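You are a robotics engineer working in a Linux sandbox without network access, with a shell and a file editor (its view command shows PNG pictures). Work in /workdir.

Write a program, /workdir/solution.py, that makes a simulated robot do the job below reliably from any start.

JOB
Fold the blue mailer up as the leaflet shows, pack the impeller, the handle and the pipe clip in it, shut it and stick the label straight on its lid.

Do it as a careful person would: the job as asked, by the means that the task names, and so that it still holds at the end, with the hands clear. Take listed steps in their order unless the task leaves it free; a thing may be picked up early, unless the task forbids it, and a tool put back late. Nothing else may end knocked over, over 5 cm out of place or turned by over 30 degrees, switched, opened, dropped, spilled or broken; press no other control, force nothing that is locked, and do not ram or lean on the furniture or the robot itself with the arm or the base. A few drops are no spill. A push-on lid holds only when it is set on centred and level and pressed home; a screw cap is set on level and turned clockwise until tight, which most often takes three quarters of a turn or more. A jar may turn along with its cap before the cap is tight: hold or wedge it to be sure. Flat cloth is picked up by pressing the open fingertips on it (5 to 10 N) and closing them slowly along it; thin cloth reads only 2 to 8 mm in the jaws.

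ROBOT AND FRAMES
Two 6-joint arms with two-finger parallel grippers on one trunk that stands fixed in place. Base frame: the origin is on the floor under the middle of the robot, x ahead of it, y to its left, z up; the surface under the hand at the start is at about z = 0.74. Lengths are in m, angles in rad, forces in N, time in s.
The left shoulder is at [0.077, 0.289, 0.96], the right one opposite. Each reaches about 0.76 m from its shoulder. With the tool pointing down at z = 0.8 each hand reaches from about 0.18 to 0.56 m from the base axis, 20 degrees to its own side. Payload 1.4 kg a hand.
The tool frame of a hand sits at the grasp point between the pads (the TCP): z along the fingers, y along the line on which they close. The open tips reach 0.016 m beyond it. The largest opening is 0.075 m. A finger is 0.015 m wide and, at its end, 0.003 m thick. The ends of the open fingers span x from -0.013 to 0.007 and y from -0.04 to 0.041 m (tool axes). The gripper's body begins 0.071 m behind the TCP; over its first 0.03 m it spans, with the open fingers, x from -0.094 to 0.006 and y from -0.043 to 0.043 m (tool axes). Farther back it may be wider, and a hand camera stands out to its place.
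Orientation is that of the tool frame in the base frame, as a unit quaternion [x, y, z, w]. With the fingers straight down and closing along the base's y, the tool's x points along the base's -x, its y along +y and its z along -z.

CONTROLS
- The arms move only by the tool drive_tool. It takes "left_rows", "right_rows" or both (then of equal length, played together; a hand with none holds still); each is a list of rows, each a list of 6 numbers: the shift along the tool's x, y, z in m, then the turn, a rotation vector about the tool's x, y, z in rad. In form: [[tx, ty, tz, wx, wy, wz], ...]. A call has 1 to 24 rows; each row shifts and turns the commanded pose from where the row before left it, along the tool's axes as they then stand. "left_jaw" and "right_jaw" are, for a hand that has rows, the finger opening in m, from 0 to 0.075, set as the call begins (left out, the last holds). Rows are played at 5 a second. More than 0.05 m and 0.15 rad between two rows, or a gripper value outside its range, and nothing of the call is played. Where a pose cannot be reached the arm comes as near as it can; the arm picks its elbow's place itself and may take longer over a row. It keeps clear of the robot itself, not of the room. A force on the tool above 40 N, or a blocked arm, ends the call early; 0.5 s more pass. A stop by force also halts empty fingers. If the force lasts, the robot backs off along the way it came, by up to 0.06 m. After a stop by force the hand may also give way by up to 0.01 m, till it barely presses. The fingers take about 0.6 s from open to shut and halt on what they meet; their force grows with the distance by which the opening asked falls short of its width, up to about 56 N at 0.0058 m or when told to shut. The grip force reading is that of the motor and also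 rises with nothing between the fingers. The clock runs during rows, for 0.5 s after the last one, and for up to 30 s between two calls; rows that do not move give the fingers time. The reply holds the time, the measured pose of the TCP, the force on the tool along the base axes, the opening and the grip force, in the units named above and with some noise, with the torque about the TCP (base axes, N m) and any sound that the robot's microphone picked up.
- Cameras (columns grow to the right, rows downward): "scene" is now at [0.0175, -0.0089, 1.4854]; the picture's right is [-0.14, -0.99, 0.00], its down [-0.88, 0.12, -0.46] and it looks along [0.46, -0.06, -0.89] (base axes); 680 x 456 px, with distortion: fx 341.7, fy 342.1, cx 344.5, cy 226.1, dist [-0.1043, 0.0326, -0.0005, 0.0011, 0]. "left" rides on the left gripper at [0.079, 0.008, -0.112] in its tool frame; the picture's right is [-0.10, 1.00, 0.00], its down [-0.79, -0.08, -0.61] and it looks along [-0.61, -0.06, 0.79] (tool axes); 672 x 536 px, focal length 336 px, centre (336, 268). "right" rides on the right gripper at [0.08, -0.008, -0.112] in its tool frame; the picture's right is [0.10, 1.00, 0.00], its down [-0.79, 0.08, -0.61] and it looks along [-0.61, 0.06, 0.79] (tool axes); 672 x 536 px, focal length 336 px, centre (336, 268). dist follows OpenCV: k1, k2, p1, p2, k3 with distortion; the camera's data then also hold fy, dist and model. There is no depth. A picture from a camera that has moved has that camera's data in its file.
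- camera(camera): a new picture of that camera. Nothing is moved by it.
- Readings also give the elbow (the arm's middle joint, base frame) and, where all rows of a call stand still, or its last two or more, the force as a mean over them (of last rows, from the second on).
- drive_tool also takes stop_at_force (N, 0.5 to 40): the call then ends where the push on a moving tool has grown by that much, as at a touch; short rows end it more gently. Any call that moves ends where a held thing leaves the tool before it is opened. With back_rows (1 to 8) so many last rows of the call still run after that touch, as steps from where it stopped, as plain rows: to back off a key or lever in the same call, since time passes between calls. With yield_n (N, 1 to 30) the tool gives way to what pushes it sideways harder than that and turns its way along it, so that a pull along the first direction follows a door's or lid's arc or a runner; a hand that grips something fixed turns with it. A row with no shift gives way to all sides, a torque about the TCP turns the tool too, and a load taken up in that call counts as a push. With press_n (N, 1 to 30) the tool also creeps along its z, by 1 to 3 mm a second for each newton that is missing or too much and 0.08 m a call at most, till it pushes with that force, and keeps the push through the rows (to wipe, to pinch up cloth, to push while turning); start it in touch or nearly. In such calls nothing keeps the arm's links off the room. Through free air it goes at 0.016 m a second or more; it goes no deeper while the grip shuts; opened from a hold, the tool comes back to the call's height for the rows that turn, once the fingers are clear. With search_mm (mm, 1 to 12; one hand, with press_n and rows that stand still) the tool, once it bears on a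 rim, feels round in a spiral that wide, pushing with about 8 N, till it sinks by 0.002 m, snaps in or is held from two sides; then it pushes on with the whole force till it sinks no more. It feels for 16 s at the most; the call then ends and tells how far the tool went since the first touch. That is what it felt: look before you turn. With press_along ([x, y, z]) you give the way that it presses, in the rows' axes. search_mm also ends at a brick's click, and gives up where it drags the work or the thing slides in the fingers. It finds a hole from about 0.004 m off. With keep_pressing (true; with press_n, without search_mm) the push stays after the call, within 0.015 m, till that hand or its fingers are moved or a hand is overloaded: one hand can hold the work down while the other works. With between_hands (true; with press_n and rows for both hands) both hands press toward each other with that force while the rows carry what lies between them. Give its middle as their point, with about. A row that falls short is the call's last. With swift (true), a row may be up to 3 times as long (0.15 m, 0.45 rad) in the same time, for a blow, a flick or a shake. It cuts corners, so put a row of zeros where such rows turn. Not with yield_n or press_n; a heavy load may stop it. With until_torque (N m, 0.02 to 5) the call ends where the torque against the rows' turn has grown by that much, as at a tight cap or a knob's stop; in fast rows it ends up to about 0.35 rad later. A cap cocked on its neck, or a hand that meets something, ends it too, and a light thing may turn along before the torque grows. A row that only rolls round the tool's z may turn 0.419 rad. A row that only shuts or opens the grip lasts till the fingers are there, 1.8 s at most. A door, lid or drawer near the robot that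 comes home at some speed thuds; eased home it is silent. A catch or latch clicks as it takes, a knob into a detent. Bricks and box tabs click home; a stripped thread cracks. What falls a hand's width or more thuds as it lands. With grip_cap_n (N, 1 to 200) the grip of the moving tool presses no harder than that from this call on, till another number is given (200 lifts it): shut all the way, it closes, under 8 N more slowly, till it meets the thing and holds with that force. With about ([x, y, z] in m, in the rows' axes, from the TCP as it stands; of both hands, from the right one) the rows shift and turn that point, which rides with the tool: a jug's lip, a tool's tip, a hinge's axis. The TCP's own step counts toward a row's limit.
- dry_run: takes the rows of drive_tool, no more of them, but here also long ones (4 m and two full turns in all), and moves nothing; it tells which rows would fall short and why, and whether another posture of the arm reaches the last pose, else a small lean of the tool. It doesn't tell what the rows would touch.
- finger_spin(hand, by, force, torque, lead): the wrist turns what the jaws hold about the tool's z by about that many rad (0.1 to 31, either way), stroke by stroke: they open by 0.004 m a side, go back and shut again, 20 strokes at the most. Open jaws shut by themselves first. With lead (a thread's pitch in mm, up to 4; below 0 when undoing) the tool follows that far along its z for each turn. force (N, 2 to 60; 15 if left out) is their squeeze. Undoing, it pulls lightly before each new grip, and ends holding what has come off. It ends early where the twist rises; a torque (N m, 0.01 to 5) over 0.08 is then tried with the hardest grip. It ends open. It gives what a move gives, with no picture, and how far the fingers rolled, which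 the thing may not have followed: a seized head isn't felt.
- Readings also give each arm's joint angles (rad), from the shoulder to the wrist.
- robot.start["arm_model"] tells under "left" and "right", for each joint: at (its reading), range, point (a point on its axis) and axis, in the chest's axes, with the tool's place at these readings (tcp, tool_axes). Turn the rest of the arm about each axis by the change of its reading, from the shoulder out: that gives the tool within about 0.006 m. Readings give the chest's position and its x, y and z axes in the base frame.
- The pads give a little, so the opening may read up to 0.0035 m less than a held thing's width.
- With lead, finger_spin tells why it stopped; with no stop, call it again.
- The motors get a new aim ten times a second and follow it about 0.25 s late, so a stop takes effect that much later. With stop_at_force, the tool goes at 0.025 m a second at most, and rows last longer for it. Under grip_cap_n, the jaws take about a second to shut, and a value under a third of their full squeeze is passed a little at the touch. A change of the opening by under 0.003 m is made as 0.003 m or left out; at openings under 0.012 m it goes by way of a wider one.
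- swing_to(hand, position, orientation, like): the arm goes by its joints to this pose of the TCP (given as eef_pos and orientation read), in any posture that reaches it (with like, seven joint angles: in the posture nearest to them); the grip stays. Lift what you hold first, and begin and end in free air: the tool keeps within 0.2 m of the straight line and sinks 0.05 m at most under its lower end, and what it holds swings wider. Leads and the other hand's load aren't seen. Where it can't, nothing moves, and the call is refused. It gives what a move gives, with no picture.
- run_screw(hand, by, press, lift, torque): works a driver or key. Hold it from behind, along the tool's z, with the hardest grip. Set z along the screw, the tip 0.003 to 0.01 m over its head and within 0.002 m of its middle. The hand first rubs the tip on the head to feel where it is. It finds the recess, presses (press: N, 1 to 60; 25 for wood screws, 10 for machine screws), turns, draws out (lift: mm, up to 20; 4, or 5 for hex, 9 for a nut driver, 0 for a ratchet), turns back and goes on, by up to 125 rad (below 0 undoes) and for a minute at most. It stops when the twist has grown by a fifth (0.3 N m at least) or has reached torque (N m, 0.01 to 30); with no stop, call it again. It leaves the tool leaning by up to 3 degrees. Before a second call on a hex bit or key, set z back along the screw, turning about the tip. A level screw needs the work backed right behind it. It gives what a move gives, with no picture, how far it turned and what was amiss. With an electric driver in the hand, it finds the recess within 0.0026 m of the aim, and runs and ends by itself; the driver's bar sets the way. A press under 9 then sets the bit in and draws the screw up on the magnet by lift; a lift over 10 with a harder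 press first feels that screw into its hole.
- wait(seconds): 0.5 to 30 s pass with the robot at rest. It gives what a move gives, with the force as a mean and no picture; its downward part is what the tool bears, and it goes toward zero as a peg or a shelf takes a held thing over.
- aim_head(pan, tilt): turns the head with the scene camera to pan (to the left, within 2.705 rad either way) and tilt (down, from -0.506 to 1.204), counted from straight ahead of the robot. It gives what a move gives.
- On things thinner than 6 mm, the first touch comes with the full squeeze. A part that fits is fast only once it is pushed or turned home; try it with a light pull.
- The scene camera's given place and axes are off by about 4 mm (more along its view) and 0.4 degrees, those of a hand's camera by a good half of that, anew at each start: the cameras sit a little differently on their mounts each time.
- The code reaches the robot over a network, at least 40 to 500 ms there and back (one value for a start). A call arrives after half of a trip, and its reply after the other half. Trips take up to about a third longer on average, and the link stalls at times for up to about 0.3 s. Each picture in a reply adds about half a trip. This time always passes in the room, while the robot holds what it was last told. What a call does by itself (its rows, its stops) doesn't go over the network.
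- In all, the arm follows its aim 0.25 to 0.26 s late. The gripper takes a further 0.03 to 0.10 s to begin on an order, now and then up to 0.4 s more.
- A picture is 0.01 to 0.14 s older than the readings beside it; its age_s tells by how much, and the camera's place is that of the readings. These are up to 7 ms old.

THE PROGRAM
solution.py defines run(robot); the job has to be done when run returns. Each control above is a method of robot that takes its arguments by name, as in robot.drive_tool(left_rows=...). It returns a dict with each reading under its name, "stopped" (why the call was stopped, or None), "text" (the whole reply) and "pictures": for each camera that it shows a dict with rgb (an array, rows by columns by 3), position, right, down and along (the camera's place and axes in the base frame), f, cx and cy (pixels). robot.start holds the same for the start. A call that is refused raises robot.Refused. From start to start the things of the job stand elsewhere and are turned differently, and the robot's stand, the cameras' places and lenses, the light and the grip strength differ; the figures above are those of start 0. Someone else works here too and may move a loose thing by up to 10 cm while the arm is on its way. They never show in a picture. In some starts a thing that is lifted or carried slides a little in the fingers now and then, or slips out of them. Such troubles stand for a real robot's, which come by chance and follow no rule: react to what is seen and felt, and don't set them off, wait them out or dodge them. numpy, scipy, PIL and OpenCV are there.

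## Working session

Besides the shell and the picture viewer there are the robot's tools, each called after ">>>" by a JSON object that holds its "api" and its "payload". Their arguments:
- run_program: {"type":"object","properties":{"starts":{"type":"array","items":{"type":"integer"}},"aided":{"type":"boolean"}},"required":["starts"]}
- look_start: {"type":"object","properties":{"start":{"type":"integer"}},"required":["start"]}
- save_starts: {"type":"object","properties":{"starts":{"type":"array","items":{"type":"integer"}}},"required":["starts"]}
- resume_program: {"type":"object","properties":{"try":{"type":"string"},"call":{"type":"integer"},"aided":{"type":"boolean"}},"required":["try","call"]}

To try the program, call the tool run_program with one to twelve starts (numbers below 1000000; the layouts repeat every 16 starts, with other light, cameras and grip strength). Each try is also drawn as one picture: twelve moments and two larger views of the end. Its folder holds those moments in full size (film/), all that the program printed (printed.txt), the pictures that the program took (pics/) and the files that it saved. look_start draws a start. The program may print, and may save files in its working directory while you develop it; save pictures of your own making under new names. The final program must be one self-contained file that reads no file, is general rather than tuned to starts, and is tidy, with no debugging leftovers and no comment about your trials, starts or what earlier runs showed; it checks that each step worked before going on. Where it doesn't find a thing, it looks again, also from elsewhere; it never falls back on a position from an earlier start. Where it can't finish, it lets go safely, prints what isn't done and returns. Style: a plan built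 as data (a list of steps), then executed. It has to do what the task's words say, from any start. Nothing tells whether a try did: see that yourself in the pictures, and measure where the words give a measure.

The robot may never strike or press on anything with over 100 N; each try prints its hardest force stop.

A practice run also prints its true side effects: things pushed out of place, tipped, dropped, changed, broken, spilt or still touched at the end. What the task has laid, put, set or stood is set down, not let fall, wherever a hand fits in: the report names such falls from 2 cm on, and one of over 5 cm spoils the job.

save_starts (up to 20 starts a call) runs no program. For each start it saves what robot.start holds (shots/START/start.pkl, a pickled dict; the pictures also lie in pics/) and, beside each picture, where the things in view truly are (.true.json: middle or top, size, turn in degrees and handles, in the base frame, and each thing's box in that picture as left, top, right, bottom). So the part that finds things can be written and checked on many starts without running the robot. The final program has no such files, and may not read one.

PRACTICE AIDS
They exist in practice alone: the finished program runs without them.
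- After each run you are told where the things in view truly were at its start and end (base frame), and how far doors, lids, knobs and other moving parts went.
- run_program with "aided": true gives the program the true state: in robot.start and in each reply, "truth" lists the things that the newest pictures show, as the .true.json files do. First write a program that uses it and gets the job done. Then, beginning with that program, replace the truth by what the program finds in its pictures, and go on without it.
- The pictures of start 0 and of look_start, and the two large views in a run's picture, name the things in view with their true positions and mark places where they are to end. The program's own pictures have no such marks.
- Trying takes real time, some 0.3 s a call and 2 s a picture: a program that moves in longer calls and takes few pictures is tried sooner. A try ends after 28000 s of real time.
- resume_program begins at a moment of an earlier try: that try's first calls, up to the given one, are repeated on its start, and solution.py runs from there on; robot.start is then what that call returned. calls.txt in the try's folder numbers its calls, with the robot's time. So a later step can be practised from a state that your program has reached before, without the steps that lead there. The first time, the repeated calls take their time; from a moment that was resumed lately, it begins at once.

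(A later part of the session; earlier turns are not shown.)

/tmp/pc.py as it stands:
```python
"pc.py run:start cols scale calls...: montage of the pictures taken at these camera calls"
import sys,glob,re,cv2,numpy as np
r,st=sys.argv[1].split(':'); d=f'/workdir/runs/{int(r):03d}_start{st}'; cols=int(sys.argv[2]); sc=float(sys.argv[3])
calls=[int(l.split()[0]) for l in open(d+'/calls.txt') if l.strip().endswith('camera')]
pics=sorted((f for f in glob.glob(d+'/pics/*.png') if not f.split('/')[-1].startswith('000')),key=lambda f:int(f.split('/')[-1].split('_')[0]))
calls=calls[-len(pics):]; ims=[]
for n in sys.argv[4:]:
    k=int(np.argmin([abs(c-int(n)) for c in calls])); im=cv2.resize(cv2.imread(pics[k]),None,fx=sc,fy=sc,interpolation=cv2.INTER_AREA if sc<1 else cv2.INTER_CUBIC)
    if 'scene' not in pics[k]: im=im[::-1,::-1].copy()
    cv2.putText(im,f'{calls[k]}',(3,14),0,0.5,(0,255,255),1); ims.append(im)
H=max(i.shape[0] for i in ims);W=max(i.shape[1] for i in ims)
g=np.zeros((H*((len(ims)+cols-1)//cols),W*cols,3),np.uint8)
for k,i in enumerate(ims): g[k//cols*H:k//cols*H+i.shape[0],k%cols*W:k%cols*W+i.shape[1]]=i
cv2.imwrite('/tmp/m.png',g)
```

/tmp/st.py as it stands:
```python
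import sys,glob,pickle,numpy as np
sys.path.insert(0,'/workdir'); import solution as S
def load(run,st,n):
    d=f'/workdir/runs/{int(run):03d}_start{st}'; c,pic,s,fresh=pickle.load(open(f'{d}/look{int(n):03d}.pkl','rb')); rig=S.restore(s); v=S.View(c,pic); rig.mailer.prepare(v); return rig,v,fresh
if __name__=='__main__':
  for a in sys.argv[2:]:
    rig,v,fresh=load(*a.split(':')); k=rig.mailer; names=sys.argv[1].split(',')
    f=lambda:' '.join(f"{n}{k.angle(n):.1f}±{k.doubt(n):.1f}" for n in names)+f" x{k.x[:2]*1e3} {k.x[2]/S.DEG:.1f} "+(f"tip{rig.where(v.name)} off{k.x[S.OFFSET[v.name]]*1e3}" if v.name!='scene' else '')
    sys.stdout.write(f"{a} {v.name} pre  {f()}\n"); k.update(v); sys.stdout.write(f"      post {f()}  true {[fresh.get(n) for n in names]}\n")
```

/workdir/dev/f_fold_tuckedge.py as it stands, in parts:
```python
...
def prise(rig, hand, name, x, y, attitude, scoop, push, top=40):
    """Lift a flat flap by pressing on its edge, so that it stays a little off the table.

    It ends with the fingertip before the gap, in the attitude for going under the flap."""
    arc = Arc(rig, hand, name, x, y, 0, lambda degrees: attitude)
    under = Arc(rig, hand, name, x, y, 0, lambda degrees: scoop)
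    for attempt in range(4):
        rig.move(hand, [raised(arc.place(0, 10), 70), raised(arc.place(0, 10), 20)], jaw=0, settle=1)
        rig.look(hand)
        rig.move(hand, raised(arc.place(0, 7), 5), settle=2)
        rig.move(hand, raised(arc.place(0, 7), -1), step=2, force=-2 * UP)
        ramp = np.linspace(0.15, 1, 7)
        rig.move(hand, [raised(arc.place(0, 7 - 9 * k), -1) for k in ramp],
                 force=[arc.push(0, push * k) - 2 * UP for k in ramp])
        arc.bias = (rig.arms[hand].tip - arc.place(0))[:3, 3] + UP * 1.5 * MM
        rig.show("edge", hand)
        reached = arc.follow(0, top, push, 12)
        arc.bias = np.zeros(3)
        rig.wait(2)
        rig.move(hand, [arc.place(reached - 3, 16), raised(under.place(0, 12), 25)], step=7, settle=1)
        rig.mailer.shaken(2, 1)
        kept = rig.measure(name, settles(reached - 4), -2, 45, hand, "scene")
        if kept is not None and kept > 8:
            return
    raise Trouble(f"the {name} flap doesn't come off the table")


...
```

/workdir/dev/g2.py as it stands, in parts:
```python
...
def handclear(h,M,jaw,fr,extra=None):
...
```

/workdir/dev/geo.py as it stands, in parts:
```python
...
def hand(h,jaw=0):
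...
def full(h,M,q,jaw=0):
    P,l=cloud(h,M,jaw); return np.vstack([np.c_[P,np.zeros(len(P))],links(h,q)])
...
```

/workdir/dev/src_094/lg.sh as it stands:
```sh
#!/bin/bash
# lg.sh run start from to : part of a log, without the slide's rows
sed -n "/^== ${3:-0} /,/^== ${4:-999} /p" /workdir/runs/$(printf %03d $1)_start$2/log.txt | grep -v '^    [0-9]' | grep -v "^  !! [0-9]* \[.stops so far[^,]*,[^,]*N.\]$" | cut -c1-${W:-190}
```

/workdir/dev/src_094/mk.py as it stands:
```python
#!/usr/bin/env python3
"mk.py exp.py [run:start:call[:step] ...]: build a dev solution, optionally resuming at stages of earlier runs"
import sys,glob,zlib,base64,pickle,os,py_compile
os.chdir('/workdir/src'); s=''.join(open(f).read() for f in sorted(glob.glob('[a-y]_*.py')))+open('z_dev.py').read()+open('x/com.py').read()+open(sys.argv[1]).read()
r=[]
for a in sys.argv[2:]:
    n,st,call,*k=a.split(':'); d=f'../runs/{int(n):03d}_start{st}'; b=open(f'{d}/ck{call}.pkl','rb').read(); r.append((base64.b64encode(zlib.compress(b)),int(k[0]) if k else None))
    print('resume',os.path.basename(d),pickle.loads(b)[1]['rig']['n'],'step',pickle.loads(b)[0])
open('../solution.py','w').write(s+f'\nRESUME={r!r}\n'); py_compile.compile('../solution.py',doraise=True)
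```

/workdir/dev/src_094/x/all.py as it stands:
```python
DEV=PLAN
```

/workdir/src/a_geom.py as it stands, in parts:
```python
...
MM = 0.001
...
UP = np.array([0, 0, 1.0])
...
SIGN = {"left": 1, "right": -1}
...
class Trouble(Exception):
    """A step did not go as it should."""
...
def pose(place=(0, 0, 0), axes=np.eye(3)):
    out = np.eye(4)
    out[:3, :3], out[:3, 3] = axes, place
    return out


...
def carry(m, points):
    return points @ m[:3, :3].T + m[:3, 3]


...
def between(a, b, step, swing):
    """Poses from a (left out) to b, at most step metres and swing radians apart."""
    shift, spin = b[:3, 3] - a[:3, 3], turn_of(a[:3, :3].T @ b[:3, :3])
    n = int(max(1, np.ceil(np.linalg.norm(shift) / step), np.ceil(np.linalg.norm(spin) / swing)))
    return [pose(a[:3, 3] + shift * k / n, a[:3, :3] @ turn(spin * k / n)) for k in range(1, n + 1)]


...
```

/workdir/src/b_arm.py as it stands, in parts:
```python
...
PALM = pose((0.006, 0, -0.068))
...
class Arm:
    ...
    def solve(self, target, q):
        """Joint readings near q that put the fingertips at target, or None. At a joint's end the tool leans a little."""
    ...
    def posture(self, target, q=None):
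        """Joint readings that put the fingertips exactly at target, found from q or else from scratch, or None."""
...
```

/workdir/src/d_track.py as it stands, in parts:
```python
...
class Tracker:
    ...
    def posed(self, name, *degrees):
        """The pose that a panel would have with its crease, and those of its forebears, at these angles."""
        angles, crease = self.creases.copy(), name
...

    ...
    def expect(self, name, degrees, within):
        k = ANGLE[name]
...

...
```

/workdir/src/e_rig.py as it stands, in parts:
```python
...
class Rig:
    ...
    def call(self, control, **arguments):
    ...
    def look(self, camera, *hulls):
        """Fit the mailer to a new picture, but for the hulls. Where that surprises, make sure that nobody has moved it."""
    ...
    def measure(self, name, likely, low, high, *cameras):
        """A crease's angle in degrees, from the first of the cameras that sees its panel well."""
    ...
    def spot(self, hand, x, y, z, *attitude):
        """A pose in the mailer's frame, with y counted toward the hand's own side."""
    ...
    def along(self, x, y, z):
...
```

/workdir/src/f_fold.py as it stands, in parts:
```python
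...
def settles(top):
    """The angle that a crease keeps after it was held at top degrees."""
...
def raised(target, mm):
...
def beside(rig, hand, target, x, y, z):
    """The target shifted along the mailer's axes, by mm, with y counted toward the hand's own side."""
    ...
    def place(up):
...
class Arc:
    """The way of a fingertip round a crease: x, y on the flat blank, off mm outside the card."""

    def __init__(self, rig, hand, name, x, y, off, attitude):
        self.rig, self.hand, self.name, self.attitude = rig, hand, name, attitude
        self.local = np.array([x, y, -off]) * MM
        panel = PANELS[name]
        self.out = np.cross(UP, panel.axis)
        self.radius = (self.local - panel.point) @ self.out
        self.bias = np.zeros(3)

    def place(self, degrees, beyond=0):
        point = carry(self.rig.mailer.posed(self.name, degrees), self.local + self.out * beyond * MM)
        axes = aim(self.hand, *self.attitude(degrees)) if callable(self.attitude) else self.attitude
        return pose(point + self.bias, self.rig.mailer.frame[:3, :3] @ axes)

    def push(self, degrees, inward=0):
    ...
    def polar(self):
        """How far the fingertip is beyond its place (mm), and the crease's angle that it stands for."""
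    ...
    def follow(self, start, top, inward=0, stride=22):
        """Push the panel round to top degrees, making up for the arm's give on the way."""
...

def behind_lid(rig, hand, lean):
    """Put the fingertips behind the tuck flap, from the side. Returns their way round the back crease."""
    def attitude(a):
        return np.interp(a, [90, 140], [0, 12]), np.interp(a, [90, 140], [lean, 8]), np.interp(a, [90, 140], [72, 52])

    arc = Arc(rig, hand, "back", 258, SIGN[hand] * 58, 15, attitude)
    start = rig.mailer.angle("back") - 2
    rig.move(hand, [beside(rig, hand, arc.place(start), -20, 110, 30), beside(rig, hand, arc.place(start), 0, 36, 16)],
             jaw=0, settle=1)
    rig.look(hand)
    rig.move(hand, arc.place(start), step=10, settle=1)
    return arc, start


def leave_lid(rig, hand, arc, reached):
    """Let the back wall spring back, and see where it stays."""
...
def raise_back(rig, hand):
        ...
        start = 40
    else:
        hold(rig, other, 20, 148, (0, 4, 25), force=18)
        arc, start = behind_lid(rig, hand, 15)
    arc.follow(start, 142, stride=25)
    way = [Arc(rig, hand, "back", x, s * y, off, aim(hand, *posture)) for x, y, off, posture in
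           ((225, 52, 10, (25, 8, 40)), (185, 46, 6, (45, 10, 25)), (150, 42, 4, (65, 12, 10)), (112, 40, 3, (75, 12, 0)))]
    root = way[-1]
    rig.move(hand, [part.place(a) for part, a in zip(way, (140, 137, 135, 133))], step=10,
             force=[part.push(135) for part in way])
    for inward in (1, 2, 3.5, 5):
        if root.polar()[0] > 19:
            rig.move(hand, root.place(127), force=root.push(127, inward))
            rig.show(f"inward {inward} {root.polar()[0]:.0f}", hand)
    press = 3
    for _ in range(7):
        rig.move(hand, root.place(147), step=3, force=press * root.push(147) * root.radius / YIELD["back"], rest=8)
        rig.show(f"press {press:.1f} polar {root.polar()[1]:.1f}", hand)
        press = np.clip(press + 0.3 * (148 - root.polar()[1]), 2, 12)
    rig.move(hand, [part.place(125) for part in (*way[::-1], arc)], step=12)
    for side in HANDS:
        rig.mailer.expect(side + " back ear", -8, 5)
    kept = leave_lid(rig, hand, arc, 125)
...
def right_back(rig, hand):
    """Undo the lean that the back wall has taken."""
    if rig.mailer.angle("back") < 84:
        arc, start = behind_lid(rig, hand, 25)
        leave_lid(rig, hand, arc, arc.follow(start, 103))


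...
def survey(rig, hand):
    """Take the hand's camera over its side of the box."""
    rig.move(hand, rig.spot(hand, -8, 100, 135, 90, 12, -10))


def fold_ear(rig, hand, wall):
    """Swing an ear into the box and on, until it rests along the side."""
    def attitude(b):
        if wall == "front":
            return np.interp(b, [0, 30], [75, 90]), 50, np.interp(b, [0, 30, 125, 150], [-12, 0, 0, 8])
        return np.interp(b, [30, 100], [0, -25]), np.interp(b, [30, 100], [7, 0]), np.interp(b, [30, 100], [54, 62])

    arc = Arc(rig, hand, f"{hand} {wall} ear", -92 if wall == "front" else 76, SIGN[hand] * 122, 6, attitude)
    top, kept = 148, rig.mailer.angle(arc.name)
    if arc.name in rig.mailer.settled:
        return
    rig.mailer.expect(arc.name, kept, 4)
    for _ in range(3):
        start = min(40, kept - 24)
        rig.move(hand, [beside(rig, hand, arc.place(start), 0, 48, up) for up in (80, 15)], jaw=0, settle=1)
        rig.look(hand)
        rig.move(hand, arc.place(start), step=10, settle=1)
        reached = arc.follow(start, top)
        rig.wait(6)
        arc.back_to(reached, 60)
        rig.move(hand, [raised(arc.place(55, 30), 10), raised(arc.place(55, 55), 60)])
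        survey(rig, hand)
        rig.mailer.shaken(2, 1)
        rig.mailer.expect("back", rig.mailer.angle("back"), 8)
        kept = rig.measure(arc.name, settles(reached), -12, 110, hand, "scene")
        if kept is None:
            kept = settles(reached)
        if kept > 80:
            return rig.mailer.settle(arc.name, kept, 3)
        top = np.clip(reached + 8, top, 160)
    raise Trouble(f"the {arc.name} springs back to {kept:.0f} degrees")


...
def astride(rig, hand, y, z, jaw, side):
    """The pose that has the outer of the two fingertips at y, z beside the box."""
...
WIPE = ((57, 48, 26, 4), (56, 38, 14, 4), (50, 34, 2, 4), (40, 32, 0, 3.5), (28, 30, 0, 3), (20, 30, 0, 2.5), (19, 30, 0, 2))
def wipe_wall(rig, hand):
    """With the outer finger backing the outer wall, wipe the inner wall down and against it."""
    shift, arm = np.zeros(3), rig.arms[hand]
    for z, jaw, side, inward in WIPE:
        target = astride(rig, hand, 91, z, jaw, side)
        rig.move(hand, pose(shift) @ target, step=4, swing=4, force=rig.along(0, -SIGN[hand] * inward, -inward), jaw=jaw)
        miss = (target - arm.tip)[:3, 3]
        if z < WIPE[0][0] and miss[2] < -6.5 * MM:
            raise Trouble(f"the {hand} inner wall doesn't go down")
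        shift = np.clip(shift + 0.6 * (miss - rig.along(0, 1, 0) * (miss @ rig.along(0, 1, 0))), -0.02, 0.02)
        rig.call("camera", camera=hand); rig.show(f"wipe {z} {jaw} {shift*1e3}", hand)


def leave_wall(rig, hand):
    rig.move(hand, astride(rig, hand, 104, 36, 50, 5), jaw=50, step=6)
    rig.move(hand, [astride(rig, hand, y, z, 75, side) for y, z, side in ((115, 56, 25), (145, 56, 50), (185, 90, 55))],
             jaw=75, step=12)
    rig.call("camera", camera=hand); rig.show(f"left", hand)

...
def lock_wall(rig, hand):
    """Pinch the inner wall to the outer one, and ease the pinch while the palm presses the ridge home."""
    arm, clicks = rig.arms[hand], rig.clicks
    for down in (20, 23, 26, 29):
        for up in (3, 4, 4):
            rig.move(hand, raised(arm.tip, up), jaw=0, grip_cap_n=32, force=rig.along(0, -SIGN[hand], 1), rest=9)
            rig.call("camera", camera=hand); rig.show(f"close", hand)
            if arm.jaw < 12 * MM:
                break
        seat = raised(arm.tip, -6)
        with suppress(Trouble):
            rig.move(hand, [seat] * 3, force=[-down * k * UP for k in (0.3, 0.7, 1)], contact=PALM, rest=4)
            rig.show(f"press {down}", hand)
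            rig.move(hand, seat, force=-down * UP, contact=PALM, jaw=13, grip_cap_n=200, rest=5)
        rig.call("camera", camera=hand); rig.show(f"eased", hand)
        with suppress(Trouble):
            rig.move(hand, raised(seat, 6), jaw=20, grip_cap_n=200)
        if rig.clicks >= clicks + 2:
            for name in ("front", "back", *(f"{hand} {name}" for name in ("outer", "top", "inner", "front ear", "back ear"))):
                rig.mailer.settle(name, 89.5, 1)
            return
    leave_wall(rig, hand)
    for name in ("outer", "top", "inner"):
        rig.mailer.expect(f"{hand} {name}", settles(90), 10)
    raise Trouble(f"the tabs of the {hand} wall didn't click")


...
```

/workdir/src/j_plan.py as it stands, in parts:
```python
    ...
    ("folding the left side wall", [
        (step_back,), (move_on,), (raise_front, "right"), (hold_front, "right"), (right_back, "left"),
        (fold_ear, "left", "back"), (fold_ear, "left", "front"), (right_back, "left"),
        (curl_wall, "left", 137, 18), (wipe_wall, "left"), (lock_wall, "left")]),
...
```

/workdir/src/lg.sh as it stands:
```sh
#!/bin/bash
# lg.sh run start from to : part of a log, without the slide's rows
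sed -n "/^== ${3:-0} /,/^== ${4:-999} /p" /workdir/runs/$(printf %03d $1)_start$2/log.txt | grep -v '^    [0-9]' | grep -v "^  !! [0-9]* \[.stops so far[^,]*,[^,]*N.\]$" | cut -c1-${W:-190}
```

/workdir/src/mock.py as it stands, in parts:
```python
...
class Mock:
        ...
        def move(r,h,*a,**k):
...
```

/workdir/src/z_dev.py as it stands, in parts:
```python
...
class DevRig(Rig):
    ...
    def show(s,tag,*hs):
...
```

```bash
cd /workdir/runs; grep -H "^EXC" {093,094,097,099,100}_start*/log.txt | sed 's|/log.txt:EXC||; s/the move was cut short: stopped in //; s/; the commanded pose.* \[/ [/' | awk -F' ' '{k=$1" "$2; if(!(k in s)){s[k]=1; print}}' | cut -c1-150; cd ../src; python3 /tmp/pc.py 99:114 3 0.75 419 436 437 >/dev/null; W=200 ./lg.sh 99 114 23 26
```

```text
093_start0 2 @37 the fingers have missed the handle ['clear_away', 'shelve', 'pick_up']
093_start0 TypeError("can't multiply sequence by non-int of type 'numpy.bool'") [('carry_out', 2326), ('take_stock', 2312)]
093_start1 2 @38 the fingers have missed the handle ['clear_away', 'shelve', 'pick_up']
093_start1 TypeError("can't multiply sequence by non-int of type 'numpy.bool'") [('carry_out', 2326), ('take_stock', 2312)]
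093_start11 39 @644 the right wing springs back to 27 degrees ['fold_wing']
093_start15 11 @310 the mailer has been moved ['move_on', 'shove', 'stroke']
093_start15 TypeError("can't multiply sequence by non-int of type 'numpy.bool'") [('carry_out', 2326), ('take_stock', 2312)]
093_start2 11 @244 the move was cut short: out of reach ['move_on', 'shove', 'stroke']
093_start2 TypeError("can't multiply sequence by non-int of type 'numpy.bool'") [('carry_out', 2326), ('take_stock', 2312)]
093_start7 5 @78 row 11 (right hand): the force on the tool passed its limit at 40 N (the re ['lay_out', 'shove', 'stroke']
093_start7 TypeError("can't multiply sequence by non-int of type 'numpy.bool'") [('carry_out', 2326), ('take_stock', 2312)]
093_start9 11 @265 the mailer doesn't slide to its place ['move_on', 'shove']
093_start9 TypeError("can't multiply sequence by non-int of type 'numpy.bool'") [('carry_out', 2326), ('take_stock', 2312)]
094_start0 3 @57 the fingers have missed the pipe clip ['clear_away', 'shelve', 'pick_up']
094_start0 20 @393 row 2 (left hand): the force on the tool passed its limit at 40 N (the read ['lock_wall', 'move', 'play']
094_start0 11 @459 row 3 (right hand): the arm was blocked (hand on something outside); the co ['move_on', 'shove', 'stroke']
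094_start0 15 @601 the left back ear springs back to 51 degrees ['fold_ear']
094_start1 20 @384 row 1 (left hand): the force on the tool passed its limit at 40 N (the read ['lock_wall', 'move', 'play']
094_start1 11 @476 the mailer has been moved ['move_on', 'shove', 'stroke']
094_start1 16 @946 the left front ear springs back to 79 degrees ['fold_ear']
094_start15 28 @603 the move was cut short: out of reach ['lock_wall', 'move', 'play']
094_start15 26 @630 row 20 (right hand): the arm was blocked ['curl_wall', 'move', 'play']
094_start15 21 @651 the move was cut short: out of reach ['hold_wall', 'grip_wall', 'move']
094_start2 3 @58 row 6 (left hand): the held thing left the tool ['clear_away', 'shelve', 'move']
094_start2 19 @415 row 4 (left hand): the force on the tool passed its limit at 46 N (the read ['wipe_wall', 'move', 'play']
094_start2 32 @607 the move was cut short: out of reach ['let_wall_go', 'move', 'play']
094_start2 37 @722 the move was cut short: out of reach ['grip_wall', 'bear_down', 'move']
094_start4 3 @57 the fingers have missed the pipe clip ['clear_away', 'shelve', 'pick_up']
094_start4 15 @395 the left back ear springs back to 29 degrees ['fold_ear']
094_start4 39 @804 the right wing springs back to 82 degrees ['fold_wing']
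094_start5 50 @792 the label doesn't show on the lid ['press_label']
094_start7 5 @80 row 5 (right hand): the force on the tool passed its limit at 40 N (the rea ['lay_out', 'shove', 'stroke']
094_start8 0 @6 the right hand can't reach [0.4, -0.3, 1.05] ['look_round', 'find_label', 'travel']
094_start9 20 @366 the tabs of the left wall didn't click ['lock_wall']
094_start9 16 @489 the left front ear springs back to 2 degrees ['fold_ear']
094_start9 11 @770 the move was cut short: out of reach ['move_on', 'shove', 'stroke']
097_start102 49 @729 the lid doesn't stay shut ['shut_lid']
097_start104 49 @721 the lid doesn't stay shut ['shut_lid']
097_start105 49 @648 the lid doesn't stay shut ['shut_lid']
097_start106 15 @353 the left back ear springs back to 30 degrees ['fold_ear']
097_start106 49 @846 the lid doesn't stay shut ['shut_lid']
097_start108 49 @756 the lid doesn't stay shut ['shut_lid']
097_start109 3 @59 the fingers have missed the pipe clip ['clear_away', 'shelve', 'pick_up']
097_start110 15 @355 the left back ear springs back to 39 degrees ['fold_ear']
097_start110 49 @796 the lid doesn't stay shut ['shut_lid']
097_start111 5 @125 row 16 (right hand): the arm was blocked ['lay_out', 'shove', 'stroke']
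097_start97 37 @530 the fingers have missed the pipe clip ['pack', 'pick_up']
097_start97 49 @701 the lid doesn't stay shut ['shut_lid']
097_start97 52 @952 the label doesn't lie straight on the lid ['press_label']
099_start112 3 @57 the fingers have missed the pipe clip ['clear_away', 'shelve', 'pick_up']
099_start112 49 @731 the lid doesn't stay shut ['shut_lid']
099_start113 1 @18 the fingers have missed the impeller ['clear_away', 'shelve', 'pick_up']
099_start114 35 @537 the fingers have missed the impeller ['pack', 'pick_up']
099_start114 49 @809 the lid doesn't stay shut ['shut_lid']
099_start115 41 @658 the right wing springs back to 77 degrees ['fold_wing']
099_start116 41 @696 the right wing springs back to 78 degrees ['fold_wing']
099_start117 0 @12 the label is nowhere to be seen ['look_round', 'find_label']
099_start118 36 @502 the fingers have missed the handle ['pack', 'pick_up']
099_start118 51 @734 the label has stayed on its feeder ['take_label']
099_start119 5 @87 the right hand can't reach [0.553, -0.161, 0.856] ['lay_out', 'shove', 'stroke']
099_start120 53 @837 the label doesn't lie straight on the lid ['press_label']
099_start121 2 @18 the fingers have missed the handle ['clear_away', 'shelve', 'pick_up']
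099_start121 33 @473 row 2 (left hand): the force on the tool passed its limit at 40 N (the read ['let_wall_go', 'move', 'play']
099_start123 36 @531 the mailer has been moved ['pack', 'look', 'look']
099_start123 41 @718 the right wing springs back to 78 degrees ['fold_wing']
100_start124 27 @469 the right inner wall doesn't go down ['wipe_wall']
100_start125 53 @846 the label doesn't show on the lid ['press_label', 'inspect']
100_start127 49 @865 the lid doesn't stay shut ['shut_lid']
100_start129 17 @332 a pose is out of reach ['right_back', 'behind_lid', 'move']
100_start129 13 @375 the fingers have missed the front wall ['hold_front']
100_start131 37 @623 row 8 (left hand): the held thing left the tool ['pack', 'move', 'play']
100_start132 19 @398 the left inner wall doesn't go down ['wipe_wall']
100_start132 20 @513 the tabs of the left wall didn't click ['lock_wall']
100_start133 19 @366 the left inner wall doesn't go down ['wipe_wall']
100_start133 20 @474 the tabs of the left wall didn't click ['lock_wall']
100_start135 20 @485 the tabs of the left wall didn't click ['lock_wall']
== 23 make_way @411 t=808 l-res [ 24.2  27.7   4.  -28.4  43.5  14.7]
carried #414 l:[10.2 81.6 16.4] F[-3 -1 17] j8.7/35 box(394,183,-2,t3) e(8,3,-0) 
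carried #417 l:[10.6 82.2 16.4] F[-2 -1 19] j8.8/35 box(401,197,-1,t3) e(8,3,1) 
== 24 fold_ear right back @417 t=818 l-res [ -1.4  29.5   2.5 -44.3  12.5  -3.6]
  arc 146 now 150 b-0 shift[-1.2  0.4  3.1] #431 r:[ 33.  -56.4  21.1] F[-5 -2  3] j0.0/40 box(402,198,0,t3) e(8,2,0) rbe=156
  measure right back ear likely 86 -> None true 92.3 #437 box(409,203,4,t5) e(8,3,-1) lid=14 rbe=92
== 25 fold_ear right front @437 t=863 l-res [ 19.5  28.5  -0.9 -34.6   9.6 -58.6] r-res [ 47.8  24.8 -19.1 -41.8 -49.1 -36.3]
  look440 right 79/152 jump 21 agree 0.95
  arc 148 now 147 b0 shift[2.5 4.  1.3] #453 r:[-35.7 -56.9  40. ] F[-3 -4  1] j0.0/41 box(403,200,0,t3) e(9,-13,0) rfe=129
  measure right front ear likely 85 -> -1.5+-1.3 true 77.0 #459 box(404,200,0,t3) e(8,-9,0) rfe=77
  arc 155 now 157 b-2 shift[1.5 0.2 2.2] #473 r:[-41.6 -54.7  39.2] F[ 1  0 -1] j0.0/40 box(404,200,0,t3) e(8,-1,0) rfe=158
  measure right front ear likely 90 -> 87.8+-1.4 true 94.5 #478 lid=-0 rfe=94
== 26 curl_wall right 90 15 @478 t=950
```

View /tmp/m.png

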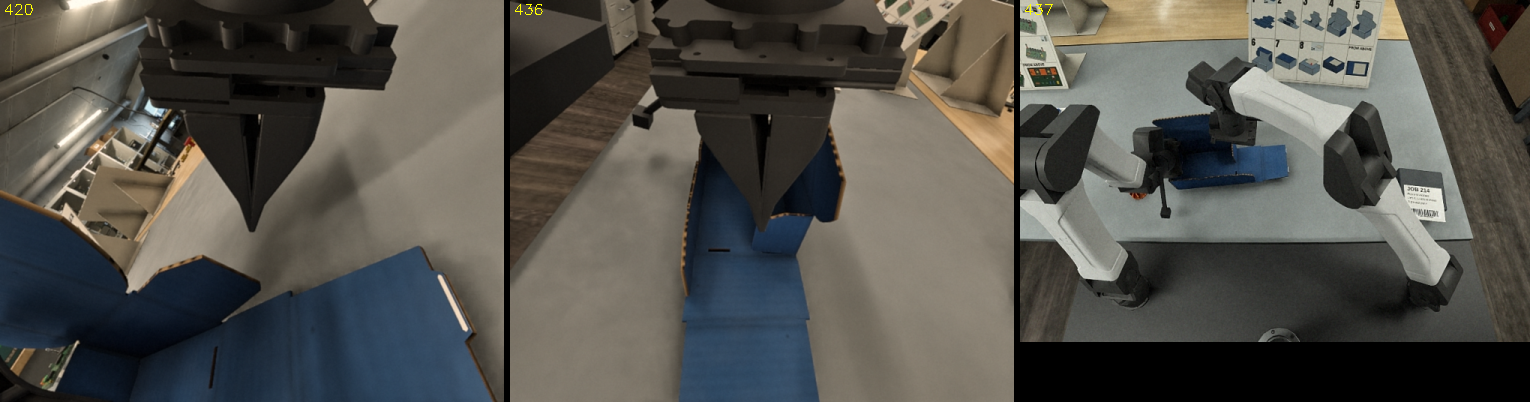

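```bash
cd /workdir/src; cp f_fold.py /tmp/f_fold.100.py; cat > /tmp/p1.py <<'EOF'
import sys; sys.path.insert(0,'/tmp'); from ed import sub
f='f_fold.py'
sub(f,'''    """The way of a fingertip round a crease: x, y on the flat blank, off mm outside the card."""

    def __init__(self, rig, hand, name, x, y, off, attitude):
        self.rig, self.hand, self.name, self.attitude = rig, hand, name, attitude
''','''    """The way of a fingertip round a crease: x, y on the flat blank, off mm outside the card.

    The hand's attitude, and the fingertip's drift (mm) along x, may depend on the crease's angle."""

    def __init__(self, rig, hand, name, x, y, off, attitude, drift=np.zeros_like):
        self.rig, self.hand, self.name, self.attitude, self.drift = rig, hand, name, attitude, drift
''')
sub(f,'''        point = carry(self.rig.mailer.posed(self.name, degrees), self.local + self.out * beyond * MM)
''','''        local = self.local + (self.out * beyond + (self.drift(degrees), 0, 0)) * MM
        point = carry(self.rig.mailer.posed(self.name, degrees), local)
''')
sub(f,'''    arc = Arc(rig, hand, "back", 258, SIGN[hand] * 58, 15, attitude)
    start = rig.mailer.angle("back") - 2
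    rig.move(hand, [beside(rig, hand, arc.place(start), -20, 110, 30), beside(rig, hand, arc.place(start), 0, 36, 16)],
             jaw=0, settle=1)
    rig.look(hand)
''','''    arc = Arc(rig, hand, "back", 258, SIGN[hand] * 58, 15, attitude)
    start = lean_of_lid(rig) - 2
    rig.move(hand, [beside(rig, hand, arc.place(start), -20, 110, 30), beside(rig, hand, arc.place(start), 0, 36, 16)],
             jaw=0, settle=1)
    rig.look(hand)
    start = min(start, lean_of_lid(rig) - 2)
''')
sub(f,'''def behind_lid(rig, hand, lean):''','''def lean_of_lid(rig):
    """The angle at which the tuck flap stands from the back crease."""
    return rig.mailer.angle("back") + rig.mailer.angle("lid") * 2 / 3


def behind_lid(rig, hand, lean):''')
sub(f,'''    rig.move(hand, [part.place(a) for part, a in zip(way, (140, 137, 135, 133))], step=10,
             force=[part.push(135) for part in way])
    for inward in (1, 2, 3.5, 5):
        if root.polar()[0] > 19:
            rig.move(hand, root.place(127), force=root.push(127, inward))
            rig.show(f"inward {inward} {root.polar()[0]:.0f}", hand)
''','''    rig.move(hand, [part.place(a) for part, a in zip(way, (139, 134, 129, 123))], step=10,
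             force=[part.push(135, 0.5) for part in way])
    rig.call("camera", camera=hand); rig.show(f"root {root.polar()[0]:.0f} {root.polar()[1]:.0f}", hand)
    for angle in (113, 106, 100):
        if root.polar()[0] > 16:
            rig.move(hand, [root.place(angle, 15), root.place(angle)], step=10)
            rig.show(f"inward {angle} {root.polar()[0]:.0f}", hand)
    rig.move(hand, [root.place(a) for a in (127, 137)], step=5, force=root.push(135))
''')
sub(f,'''    if rig.mailer.angle("back") < 84:
        arc, start = behind_lid(rig, hand, 25)
        leave_lid(rig, hand, arc, arc.follow(start, 103))
''','''    for least in (84, 80, 76):
        if lean_of_lid(rig) >= least:
            return
        arc, start = behind_lid(rig, hand, np.interp(lean_of_lid(rig), [25, 60], [45, 25]))
        leave_lid(rig, hand, arc, arc.follow(start, 103))
''')
sub(f,'''    rig.move(hand, rig.spot(hand, -8, 100, 135, 90, 12, -10))
''','''    rig.move(hand, [rig.spot(hand, x, y, 135, 90, 12, -10) for x, y in ((-35, 165), (-8, 100))])
''')
sub(f,'''    arc = Arc(rig, hand, f"{hand} {wall} ear", -92 if wall == "front" else 76, SIGN[hand] * 122, 6, attitude)
    top, kept = 148, rig.mailer.angle(arc.name)
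    if arc.name in rig.mailer.settled:
        return
    rig.mailer.expect(arc.name, kept, 4)
    for _ in range(3):
        start = min(40, kept - 24)
''','''    def drift(b):
        return np.interp(b, [-15, 45, 95, 150], [-8, 8, 12, 2]) if wall == "back" else 0

    arc = Arc(rig, hand, f"{hand} {wall} ear", -92 if wall == "front" else 76, SIGN[hand] * 122, 6, attitude, drift)
    top, kept = 148, rig.mailer.angle(arc.name)
    if arc.name in rig.mailer.settled:
        return
    rig.mailer.expect(arc.name, kept, 4)
    for _ in range(4):
        if wall == "back":
            right_back(rig, hand)
        start = min(40, kept - 24)
''')
sub(f,'''        rig.mailer.expect("back", rig.mailer.angle("back"), 8)
        kept = rig.measure(arc.name, settles(reached), -12, 110, hand, "scene")
        if kept is None:
            kept = settles(reached)
        if kept > 80:
''','''        if wall == "back" and "back" not in rig.mailer.settled:
            rig.mailer.expect(arc.name, 70, 30)
            rig.measure("back", 72, 15, 100, hand, "scene")
        kept = rig.measure(arc.name, settles(reached), -12, 110, hand, "scene")
        if kept is None:
            kept = settles(reached) if rig.mailer.angle("back") > 62 else 50
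        if kept > 80:
''')
sub(f,'''    shift, arm = np.zeros(3), rig.arms[hand]
    for z, jaw, side, inward in WIPE:
        target = astride(rig, hand, 91, z, jaw, side)
        rig.move(hand, pose(shift) @ target, step=4, swing=4, force=rig.along(0, -SIGN[hand] * inward, -inward), jaw=jaw)
        miss = (target - arm.tip)[:3, 3]
        if z < WIPE[0][0] and miss[2] < -6.5 * MM:
            raise Trouble(f"the {hand} inner wall doesn't go down")
        shift = np.clip(shift + 0.6 * (miss - rig.along(0, 1, 0) * (miss @ rig.along(0, 1, 0))), -0.02, 0.02)
        rig.call("camera", camera=hand); rig.show(f"wipe {z} {jaw} {shift*1e3}", hand)
''','''    shift, arm = np.zeros(3), rig.arms[hand]
    for name, degrees, within in (("outer", 50, 6), ("top", 45, 15), ("inner", 35, 25)):
        rig.mailer.expect(f"{hand} {name}", degrees, within)
    for z, jaw, side, inward in WIPE:
        target = astride(rig, hand, 91, z, jaw, side)
        for again in (True, z > 45, False):
            rig.move(hand, pose(shift) @ target, step=4, swing=4, force=rig.along(0, -SIGN[hand] * inward, -inward), jaw=jaw)
            miss = (target - arm.tip)[:3, 3]
            shift = np.clip(shift + 0.6 * (miss - rig.along(0, 1, 0) * (miss @ rig.along(0, 1, 0))), -0.02, 0.02)
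            rig.call("camera", camera=hand); rig.show(f"wipe {z} {jaw} {shift*1e3}", hand)
            if z == WIPE[0][0] or miss[2] > -6.5 * MM:
                break
            if not again:
                leave_wall(rig, hand)
                raise Trouble(f"the {hand} inner wall doesn't go down")
''')
sub(f,'''            rig.move(hand, seat, force=-down * UP, contact=PALM, jaw=13, grip_cap_n=200, rest=5)
        rig.call("camera", camera=hand); rig.show(f"eased", hand)
''','''            for jaw in (13, 0, 13, 0, 13):
                if rig.clicks < clicks + 2:
                    rig.move(hand, seat, force=-down * UP, contact=PALM, jaw=jaw, grip_cap_n=200 if jaw else 32, rest=6)
                    rig.call("camera", camera=hand); rig.show(f"eased {jaw}", hand)
''')
sub(f,'''    for name in ("outer", "top", "inner"):
        rig.mailer.expect(f"{hand} {name}", settles(90), 10)
''','''    rig.mailer.expect(f"{hand} inner", 65, 10)
''')
sub('j_plan.py','''(hold_front, "right"), (right_back, "left"),
''','''(hold_front, "right"),
''')
EOF
python3 /tmp/p1.py; ./mk.py x/all.py; ALL=1 python3 mock.py 0 2>&1 | cut -c1-330 | sed -n 1,40p
```

```text
== 5 lay_out @62 l:cross -20@65-65(30,200,3) r:cross -20@69-69(30,-200,3)
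stroke left 8 [ 30. 200.   3.] [ 0.9 -1.4 -9.9] to [325.  20.] 0 #62 
stroke right 8 [  30. -200.    3.] [ 0.9  1.4 -9.9] to [325.  20.] 0 #66 
== 7 lift_back left @104 l:cross -20@111-113(186,105,36) l:left wing -3@113-113(186,78,42)
== 8 raise_back left @120 l:cross -20@123-154(245,58,73) r:cross -20@135-135(20,-148,3) l:tuck 2@140-140(-61,58,166)
== 9 flatten_wing left @160 l:lid -4@163-163(65,68,135) l:tuck -4@163-163(65,68,135) l:left wing -3@163-163(65,68,135) l:cross -20@163-163(65,68,135)
== 11 move_on @172 l:cross -20@175-175(30,200,3) r:cross -20@179-179(30,-200,3)
stroke left 8 [ 30. 200.   3.] [ 0.9 -1.4 -9.9] to [420.  75.] 0 #172 
stroke right 8 [  30. -200.    3.] [ 0.9  1.4 -9.9] to [420.  75.] 0 #176 
== 12 raise_front right @192 l:tuck -3@195-200(85,10,162) l:cross -20@195-200(74,10,165) l:lid -1@195-200(161,10,117) l:Ltuck -26@195-200(161,10,117) r:Ltuck -4@206-206(-49,-45,37) r:cross -20@209-209(-51,-45,37) r:front -4@209-209(-56,-45,37)
== 13 hold_front right @212 r:cross -20@215-217(-77,-25,34) r:front -4@216-217(-60,-25,39)
== 14 fold_ear left back @220 l:cross -20@223-243(140,58,186) l:left back ear -3@232-243(30,60,27)
== 15 fold_ear left front @248 l:cross -20@252-262(-63,122,37) l:left front ear -3@262-262(-31,61,39)
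== 16 right_back left @266 l:cross -20@270-273(132,58,189)
== 17 curl_wall left 137 18 @276 r:front -4@278-282(-60,-25,39) r:cross -20@278-282(-60,-25,39)
== 18 wipe_wall left @288 l:left inner -4@288-300(-3,73,58) l:cross -20@288-300(-4,73,72) l:left front ear -1@294-300(10,75,37) l:left back ear 0@298-300(23,76,19)
== 19 lock_wall left @302 l:left inner -2@302-307(23,76,22) l:left front ear -0@302-307(23,76,16) l:left back ear -2@302-307(23,76,16) l:cross -20@302-307(23,76,22)
== 20 hold_wall left @308 l:left outer -4@308-309(23,76,27) l:left top -2@308-309(23,76,27) l:left inner 3@308-309(23,76,27)
== 22 make_way @314 l:left outer -4@314-315(23,76,27) l:left top -3@314-315(21,105,27) l:left inner -4@314-315(22,86,27) l:left front ear -2@314-314(21,105,27) l:cross -20@314-314(22,86,27)
== 23 fold_ear right back @317 r:right back ear -4@320-331(72,-119,13) r:cross -20@320-331(72,-119,13)
== 24 fold_ear right front @335 r:cross -20@339-349(-62,-122,37) r:right front ear -4@349-349(-25,-68,39)
== 25 curl_wall right 90 15 @353 l:left outer -4@355-359(23,76,27) l:left top -2@355-359(23,80,29) l:left inner -4@355-359(23,82,29) l:left front ear -2@356-358(23,80,29) l:left back ear -3@356-358(23,80,29) l:cross -20@356-358(23,80,29)
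== 26 wipe_wall right @365 r:right inner -4@365-377(-3,-73,58) r:cross -20@365-377(-4,-73,72) r:right front ear -1@371-377(10,-75,37) r:right back ear 0@375-377(23,-76,19)
== 27 lock_wall right @379 r:right inner -2@379-384(23,-76,22) r:right front ear -1@379-384(23,-76,16) r:right back ear -2@379-384(23,-76,16) r:cross -20@379-384(23,-76,22)
== 28 let_wall_go right @385 r:right outer 2@385-386(23,-76,22) r:right top 2@385-386(23,-76,22)
== 31 carry_box left 0.425 0.06 @390 l:left outer -4@390-391(23,76,27) l:left top -2@390-391(23,76,27) l:left inner -3@390-391(24,67,27) l:left front ear -0@390-390(24,67,27) l:right outer -1@390-390(38,-64,29) l:right top -2@390-390(38,-64,29) l:right inner -2@390-390(38,-64,29)
== 32 let_wall_go left @393 l:left outer 0@393-394(23,76,27) l:left top 0@393-394(23,76,27)
== 34 pack impeller @400 l:cross -20@415-415(-14,-30,8)
== 36 pack pipe clip @439 l:cross -20@452-454(-13,36,6)
== 38 grip_wall left @458 l:left outer -2@461-462(-25,85,49) l:left top 1@461-462(-25,85,49) l:left inner -1@461-462(-25,85,49) l:cross -20@461-462(-25,85,49)
== 39 fold_tuck right @464 r:tuck 1@467-467(56,-48,215) r:cross -20@467-468(56,-48,215) r:bent -6@468-468(32,-48,176)
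== 40 fold_wing right @476 r:cross -20@479-490(65,-125,116) r:right wing -4@486-490(19,-49,116) r:lid -4@487-488(32,-37,116)
== 42 grip_wall right @498 r:right outer -2@501-502(-25,-85,49) r:right top 1@501-502(-25,-85,49) r:right inner -1@501-502(-25,-85,49) r:cross -20@501-502(-25,-85,49)
== 43 fold_wing left @504 l:cross -20@507-517(57,125,116) l:left wing -4@514-517(18,50,116) l:lid -3@514-515(31,38,116)
== 45 carry_box right 0.395 0.02 30 @523 r:right outer -2@523-524(-25,-85,49) r:right top 1@523-524(-25,-85,49) r:cross -20@523-524(-23,-90,49) r:right inner -1@524-524(-25,-85,49)
== 47 pin_box right @529 r:cross -20@535-535(2,-84,63)
== 48 shut_lid left @537 l:cross -20@540-579(48,0,190) l:tuck -3@542-554(28,0,165) l:lid -4@546-579(15,0,137)
== 49 unpin_box right @583 r:cross -20@583-583(2,-84,63)
== 52 press_label @631 l:cross -20@649-669(2,3,71)
```

```bash
cd /workdir/src; cat > /tmp/p2.py <<'EOF'
import sys; sys.path.insert(0,'/tmp'); from ed import sub
f='f_fold.py'
sub('j_plan.py','''(hold_front, "right"),
''','''(hold_front, "right"), (right_back, "left"),
''')
sub(f,'''    for _ in range(4):
        if wall == "back":
            right_back(rig, hand)
''','''    for attempt in range(4):
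        if attempt and wall == "back":
            right_back(rig, hand)
''')
EOF
python3 /tmp/p2.py; ./mk.py x/all.py; cat > /tmp/t3.py <<'EOF'
import sys,pickle,numpy as np,os
sys.path[:0]=['/workdir','/workdir/dev','/tmp']; os.chdir('/workdir/dev'); import geo,g2; os.chdir('/tmp'); import solution as S
from st import load
W=sys.stdout.write
rig,v,fresh=load(99,114,420); h='right'
att=lambda b:(np.interp(b,[30,100],[0,-25]),np.interp(b,[30,100],[7,0]),np.interp(b,[30,100],[54,62]))
arc=S.Arc(rig,h,'right back ear',76,-122,6,att); a=S.raised(arc.place(55,55),60)
for name,way in (('old',[(-8,100)]),('new',[(-35,165),(-8,100)])):
    P=[a]
    for x,y in way: P+=S.between(P[-1],rig.spot(h,x,y,135,90,12,-10),0.025,6*S.DEG)
    q=rig.arms[h].q; o=[]
    for M in P:
        q=rig.arms[h].solve(M,q); A=geo.full(h,M,q,0); n=len(geo.hand(h,0)[1]); fr=rig.mailer.poses
        hc=g2.handclear(h,M,0,fr); L=g2.pd(fr,A[n:]); o.append('%.0f/%.0f'%(1e3*min(hc['tuck'],hc['lid'],hc['right wing']),1e3*min(L['tuck'].min(),L['lid'].min())))
    W(name+' '+' '.join(o)+'\n')
rig,v,fresh=load(100,129,278); L=rig.arms['left']; rig.mailer.expect('lid',0,1)
for lean in (25,35,45,55):
    def attitude(a): return np.interp(a,[90,140],[0,12]),np.interp(a,[90,140],[lean,8]),np.interp(a,[90,140],[72,52])
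    arc=S.Arc(rig,'left','back',258,58,15,attitude); m=lambda P:(lambda q:' -- ' if q is None else '%.2f'%np.abs(L.limits.T-q).min())(L.posture(P))
    W(f'{lean} '+' '.join(f"{a}:{m(arc.place(a))}/{m(S.beside(rig,'left',arc.place(a),-20,110,30))}" for a in (25,35,45,55,65,85,103))+'\n')
EOF
python3 /tmp/t3.py
```

```text
old 66/167 56/157 44/147 36/135 23/124 22/112 14/99 13/86 12/75 16/75 21/74 21/65 15/63 8/63 3/62 2/60 4/59 13/63 23/68 33/74
new 66/167 59/161 51/154 47/146 38/138 34/129 35/120 35/111 34/101 36/90 42/87 48/90 53/94 52/88 49/84 48/87 47/90 50/94 56/98 65/103 52/92 42/80 33/74
25 25:0.37/0.29 35:0.47/0.32 45:0.46/0.31 55:0.46/0.31 65:0.46/0.30 85:0.46/0.28 103:0.43/0.33
35 25:0.62/0.44 35:0.62/0.44 45:0.62/0.43 55:0.62/0.42 65:0.62/0.41 85:0.62/0.37 103:0.52/0.33
45 25:0.80/0.60 35:0.80/0.59 45:0.80/0.58 55:0.81/0.57 65:0.81/0.56 85:0.81/0.52 103:0.63/0.37
55 25:0.70/0.75 35:0.71/0.77 45:0.71/0.77 55:0.70/0.76 65:0.68/0.74 85:0.63/0.69 103:0.66/0.44
```

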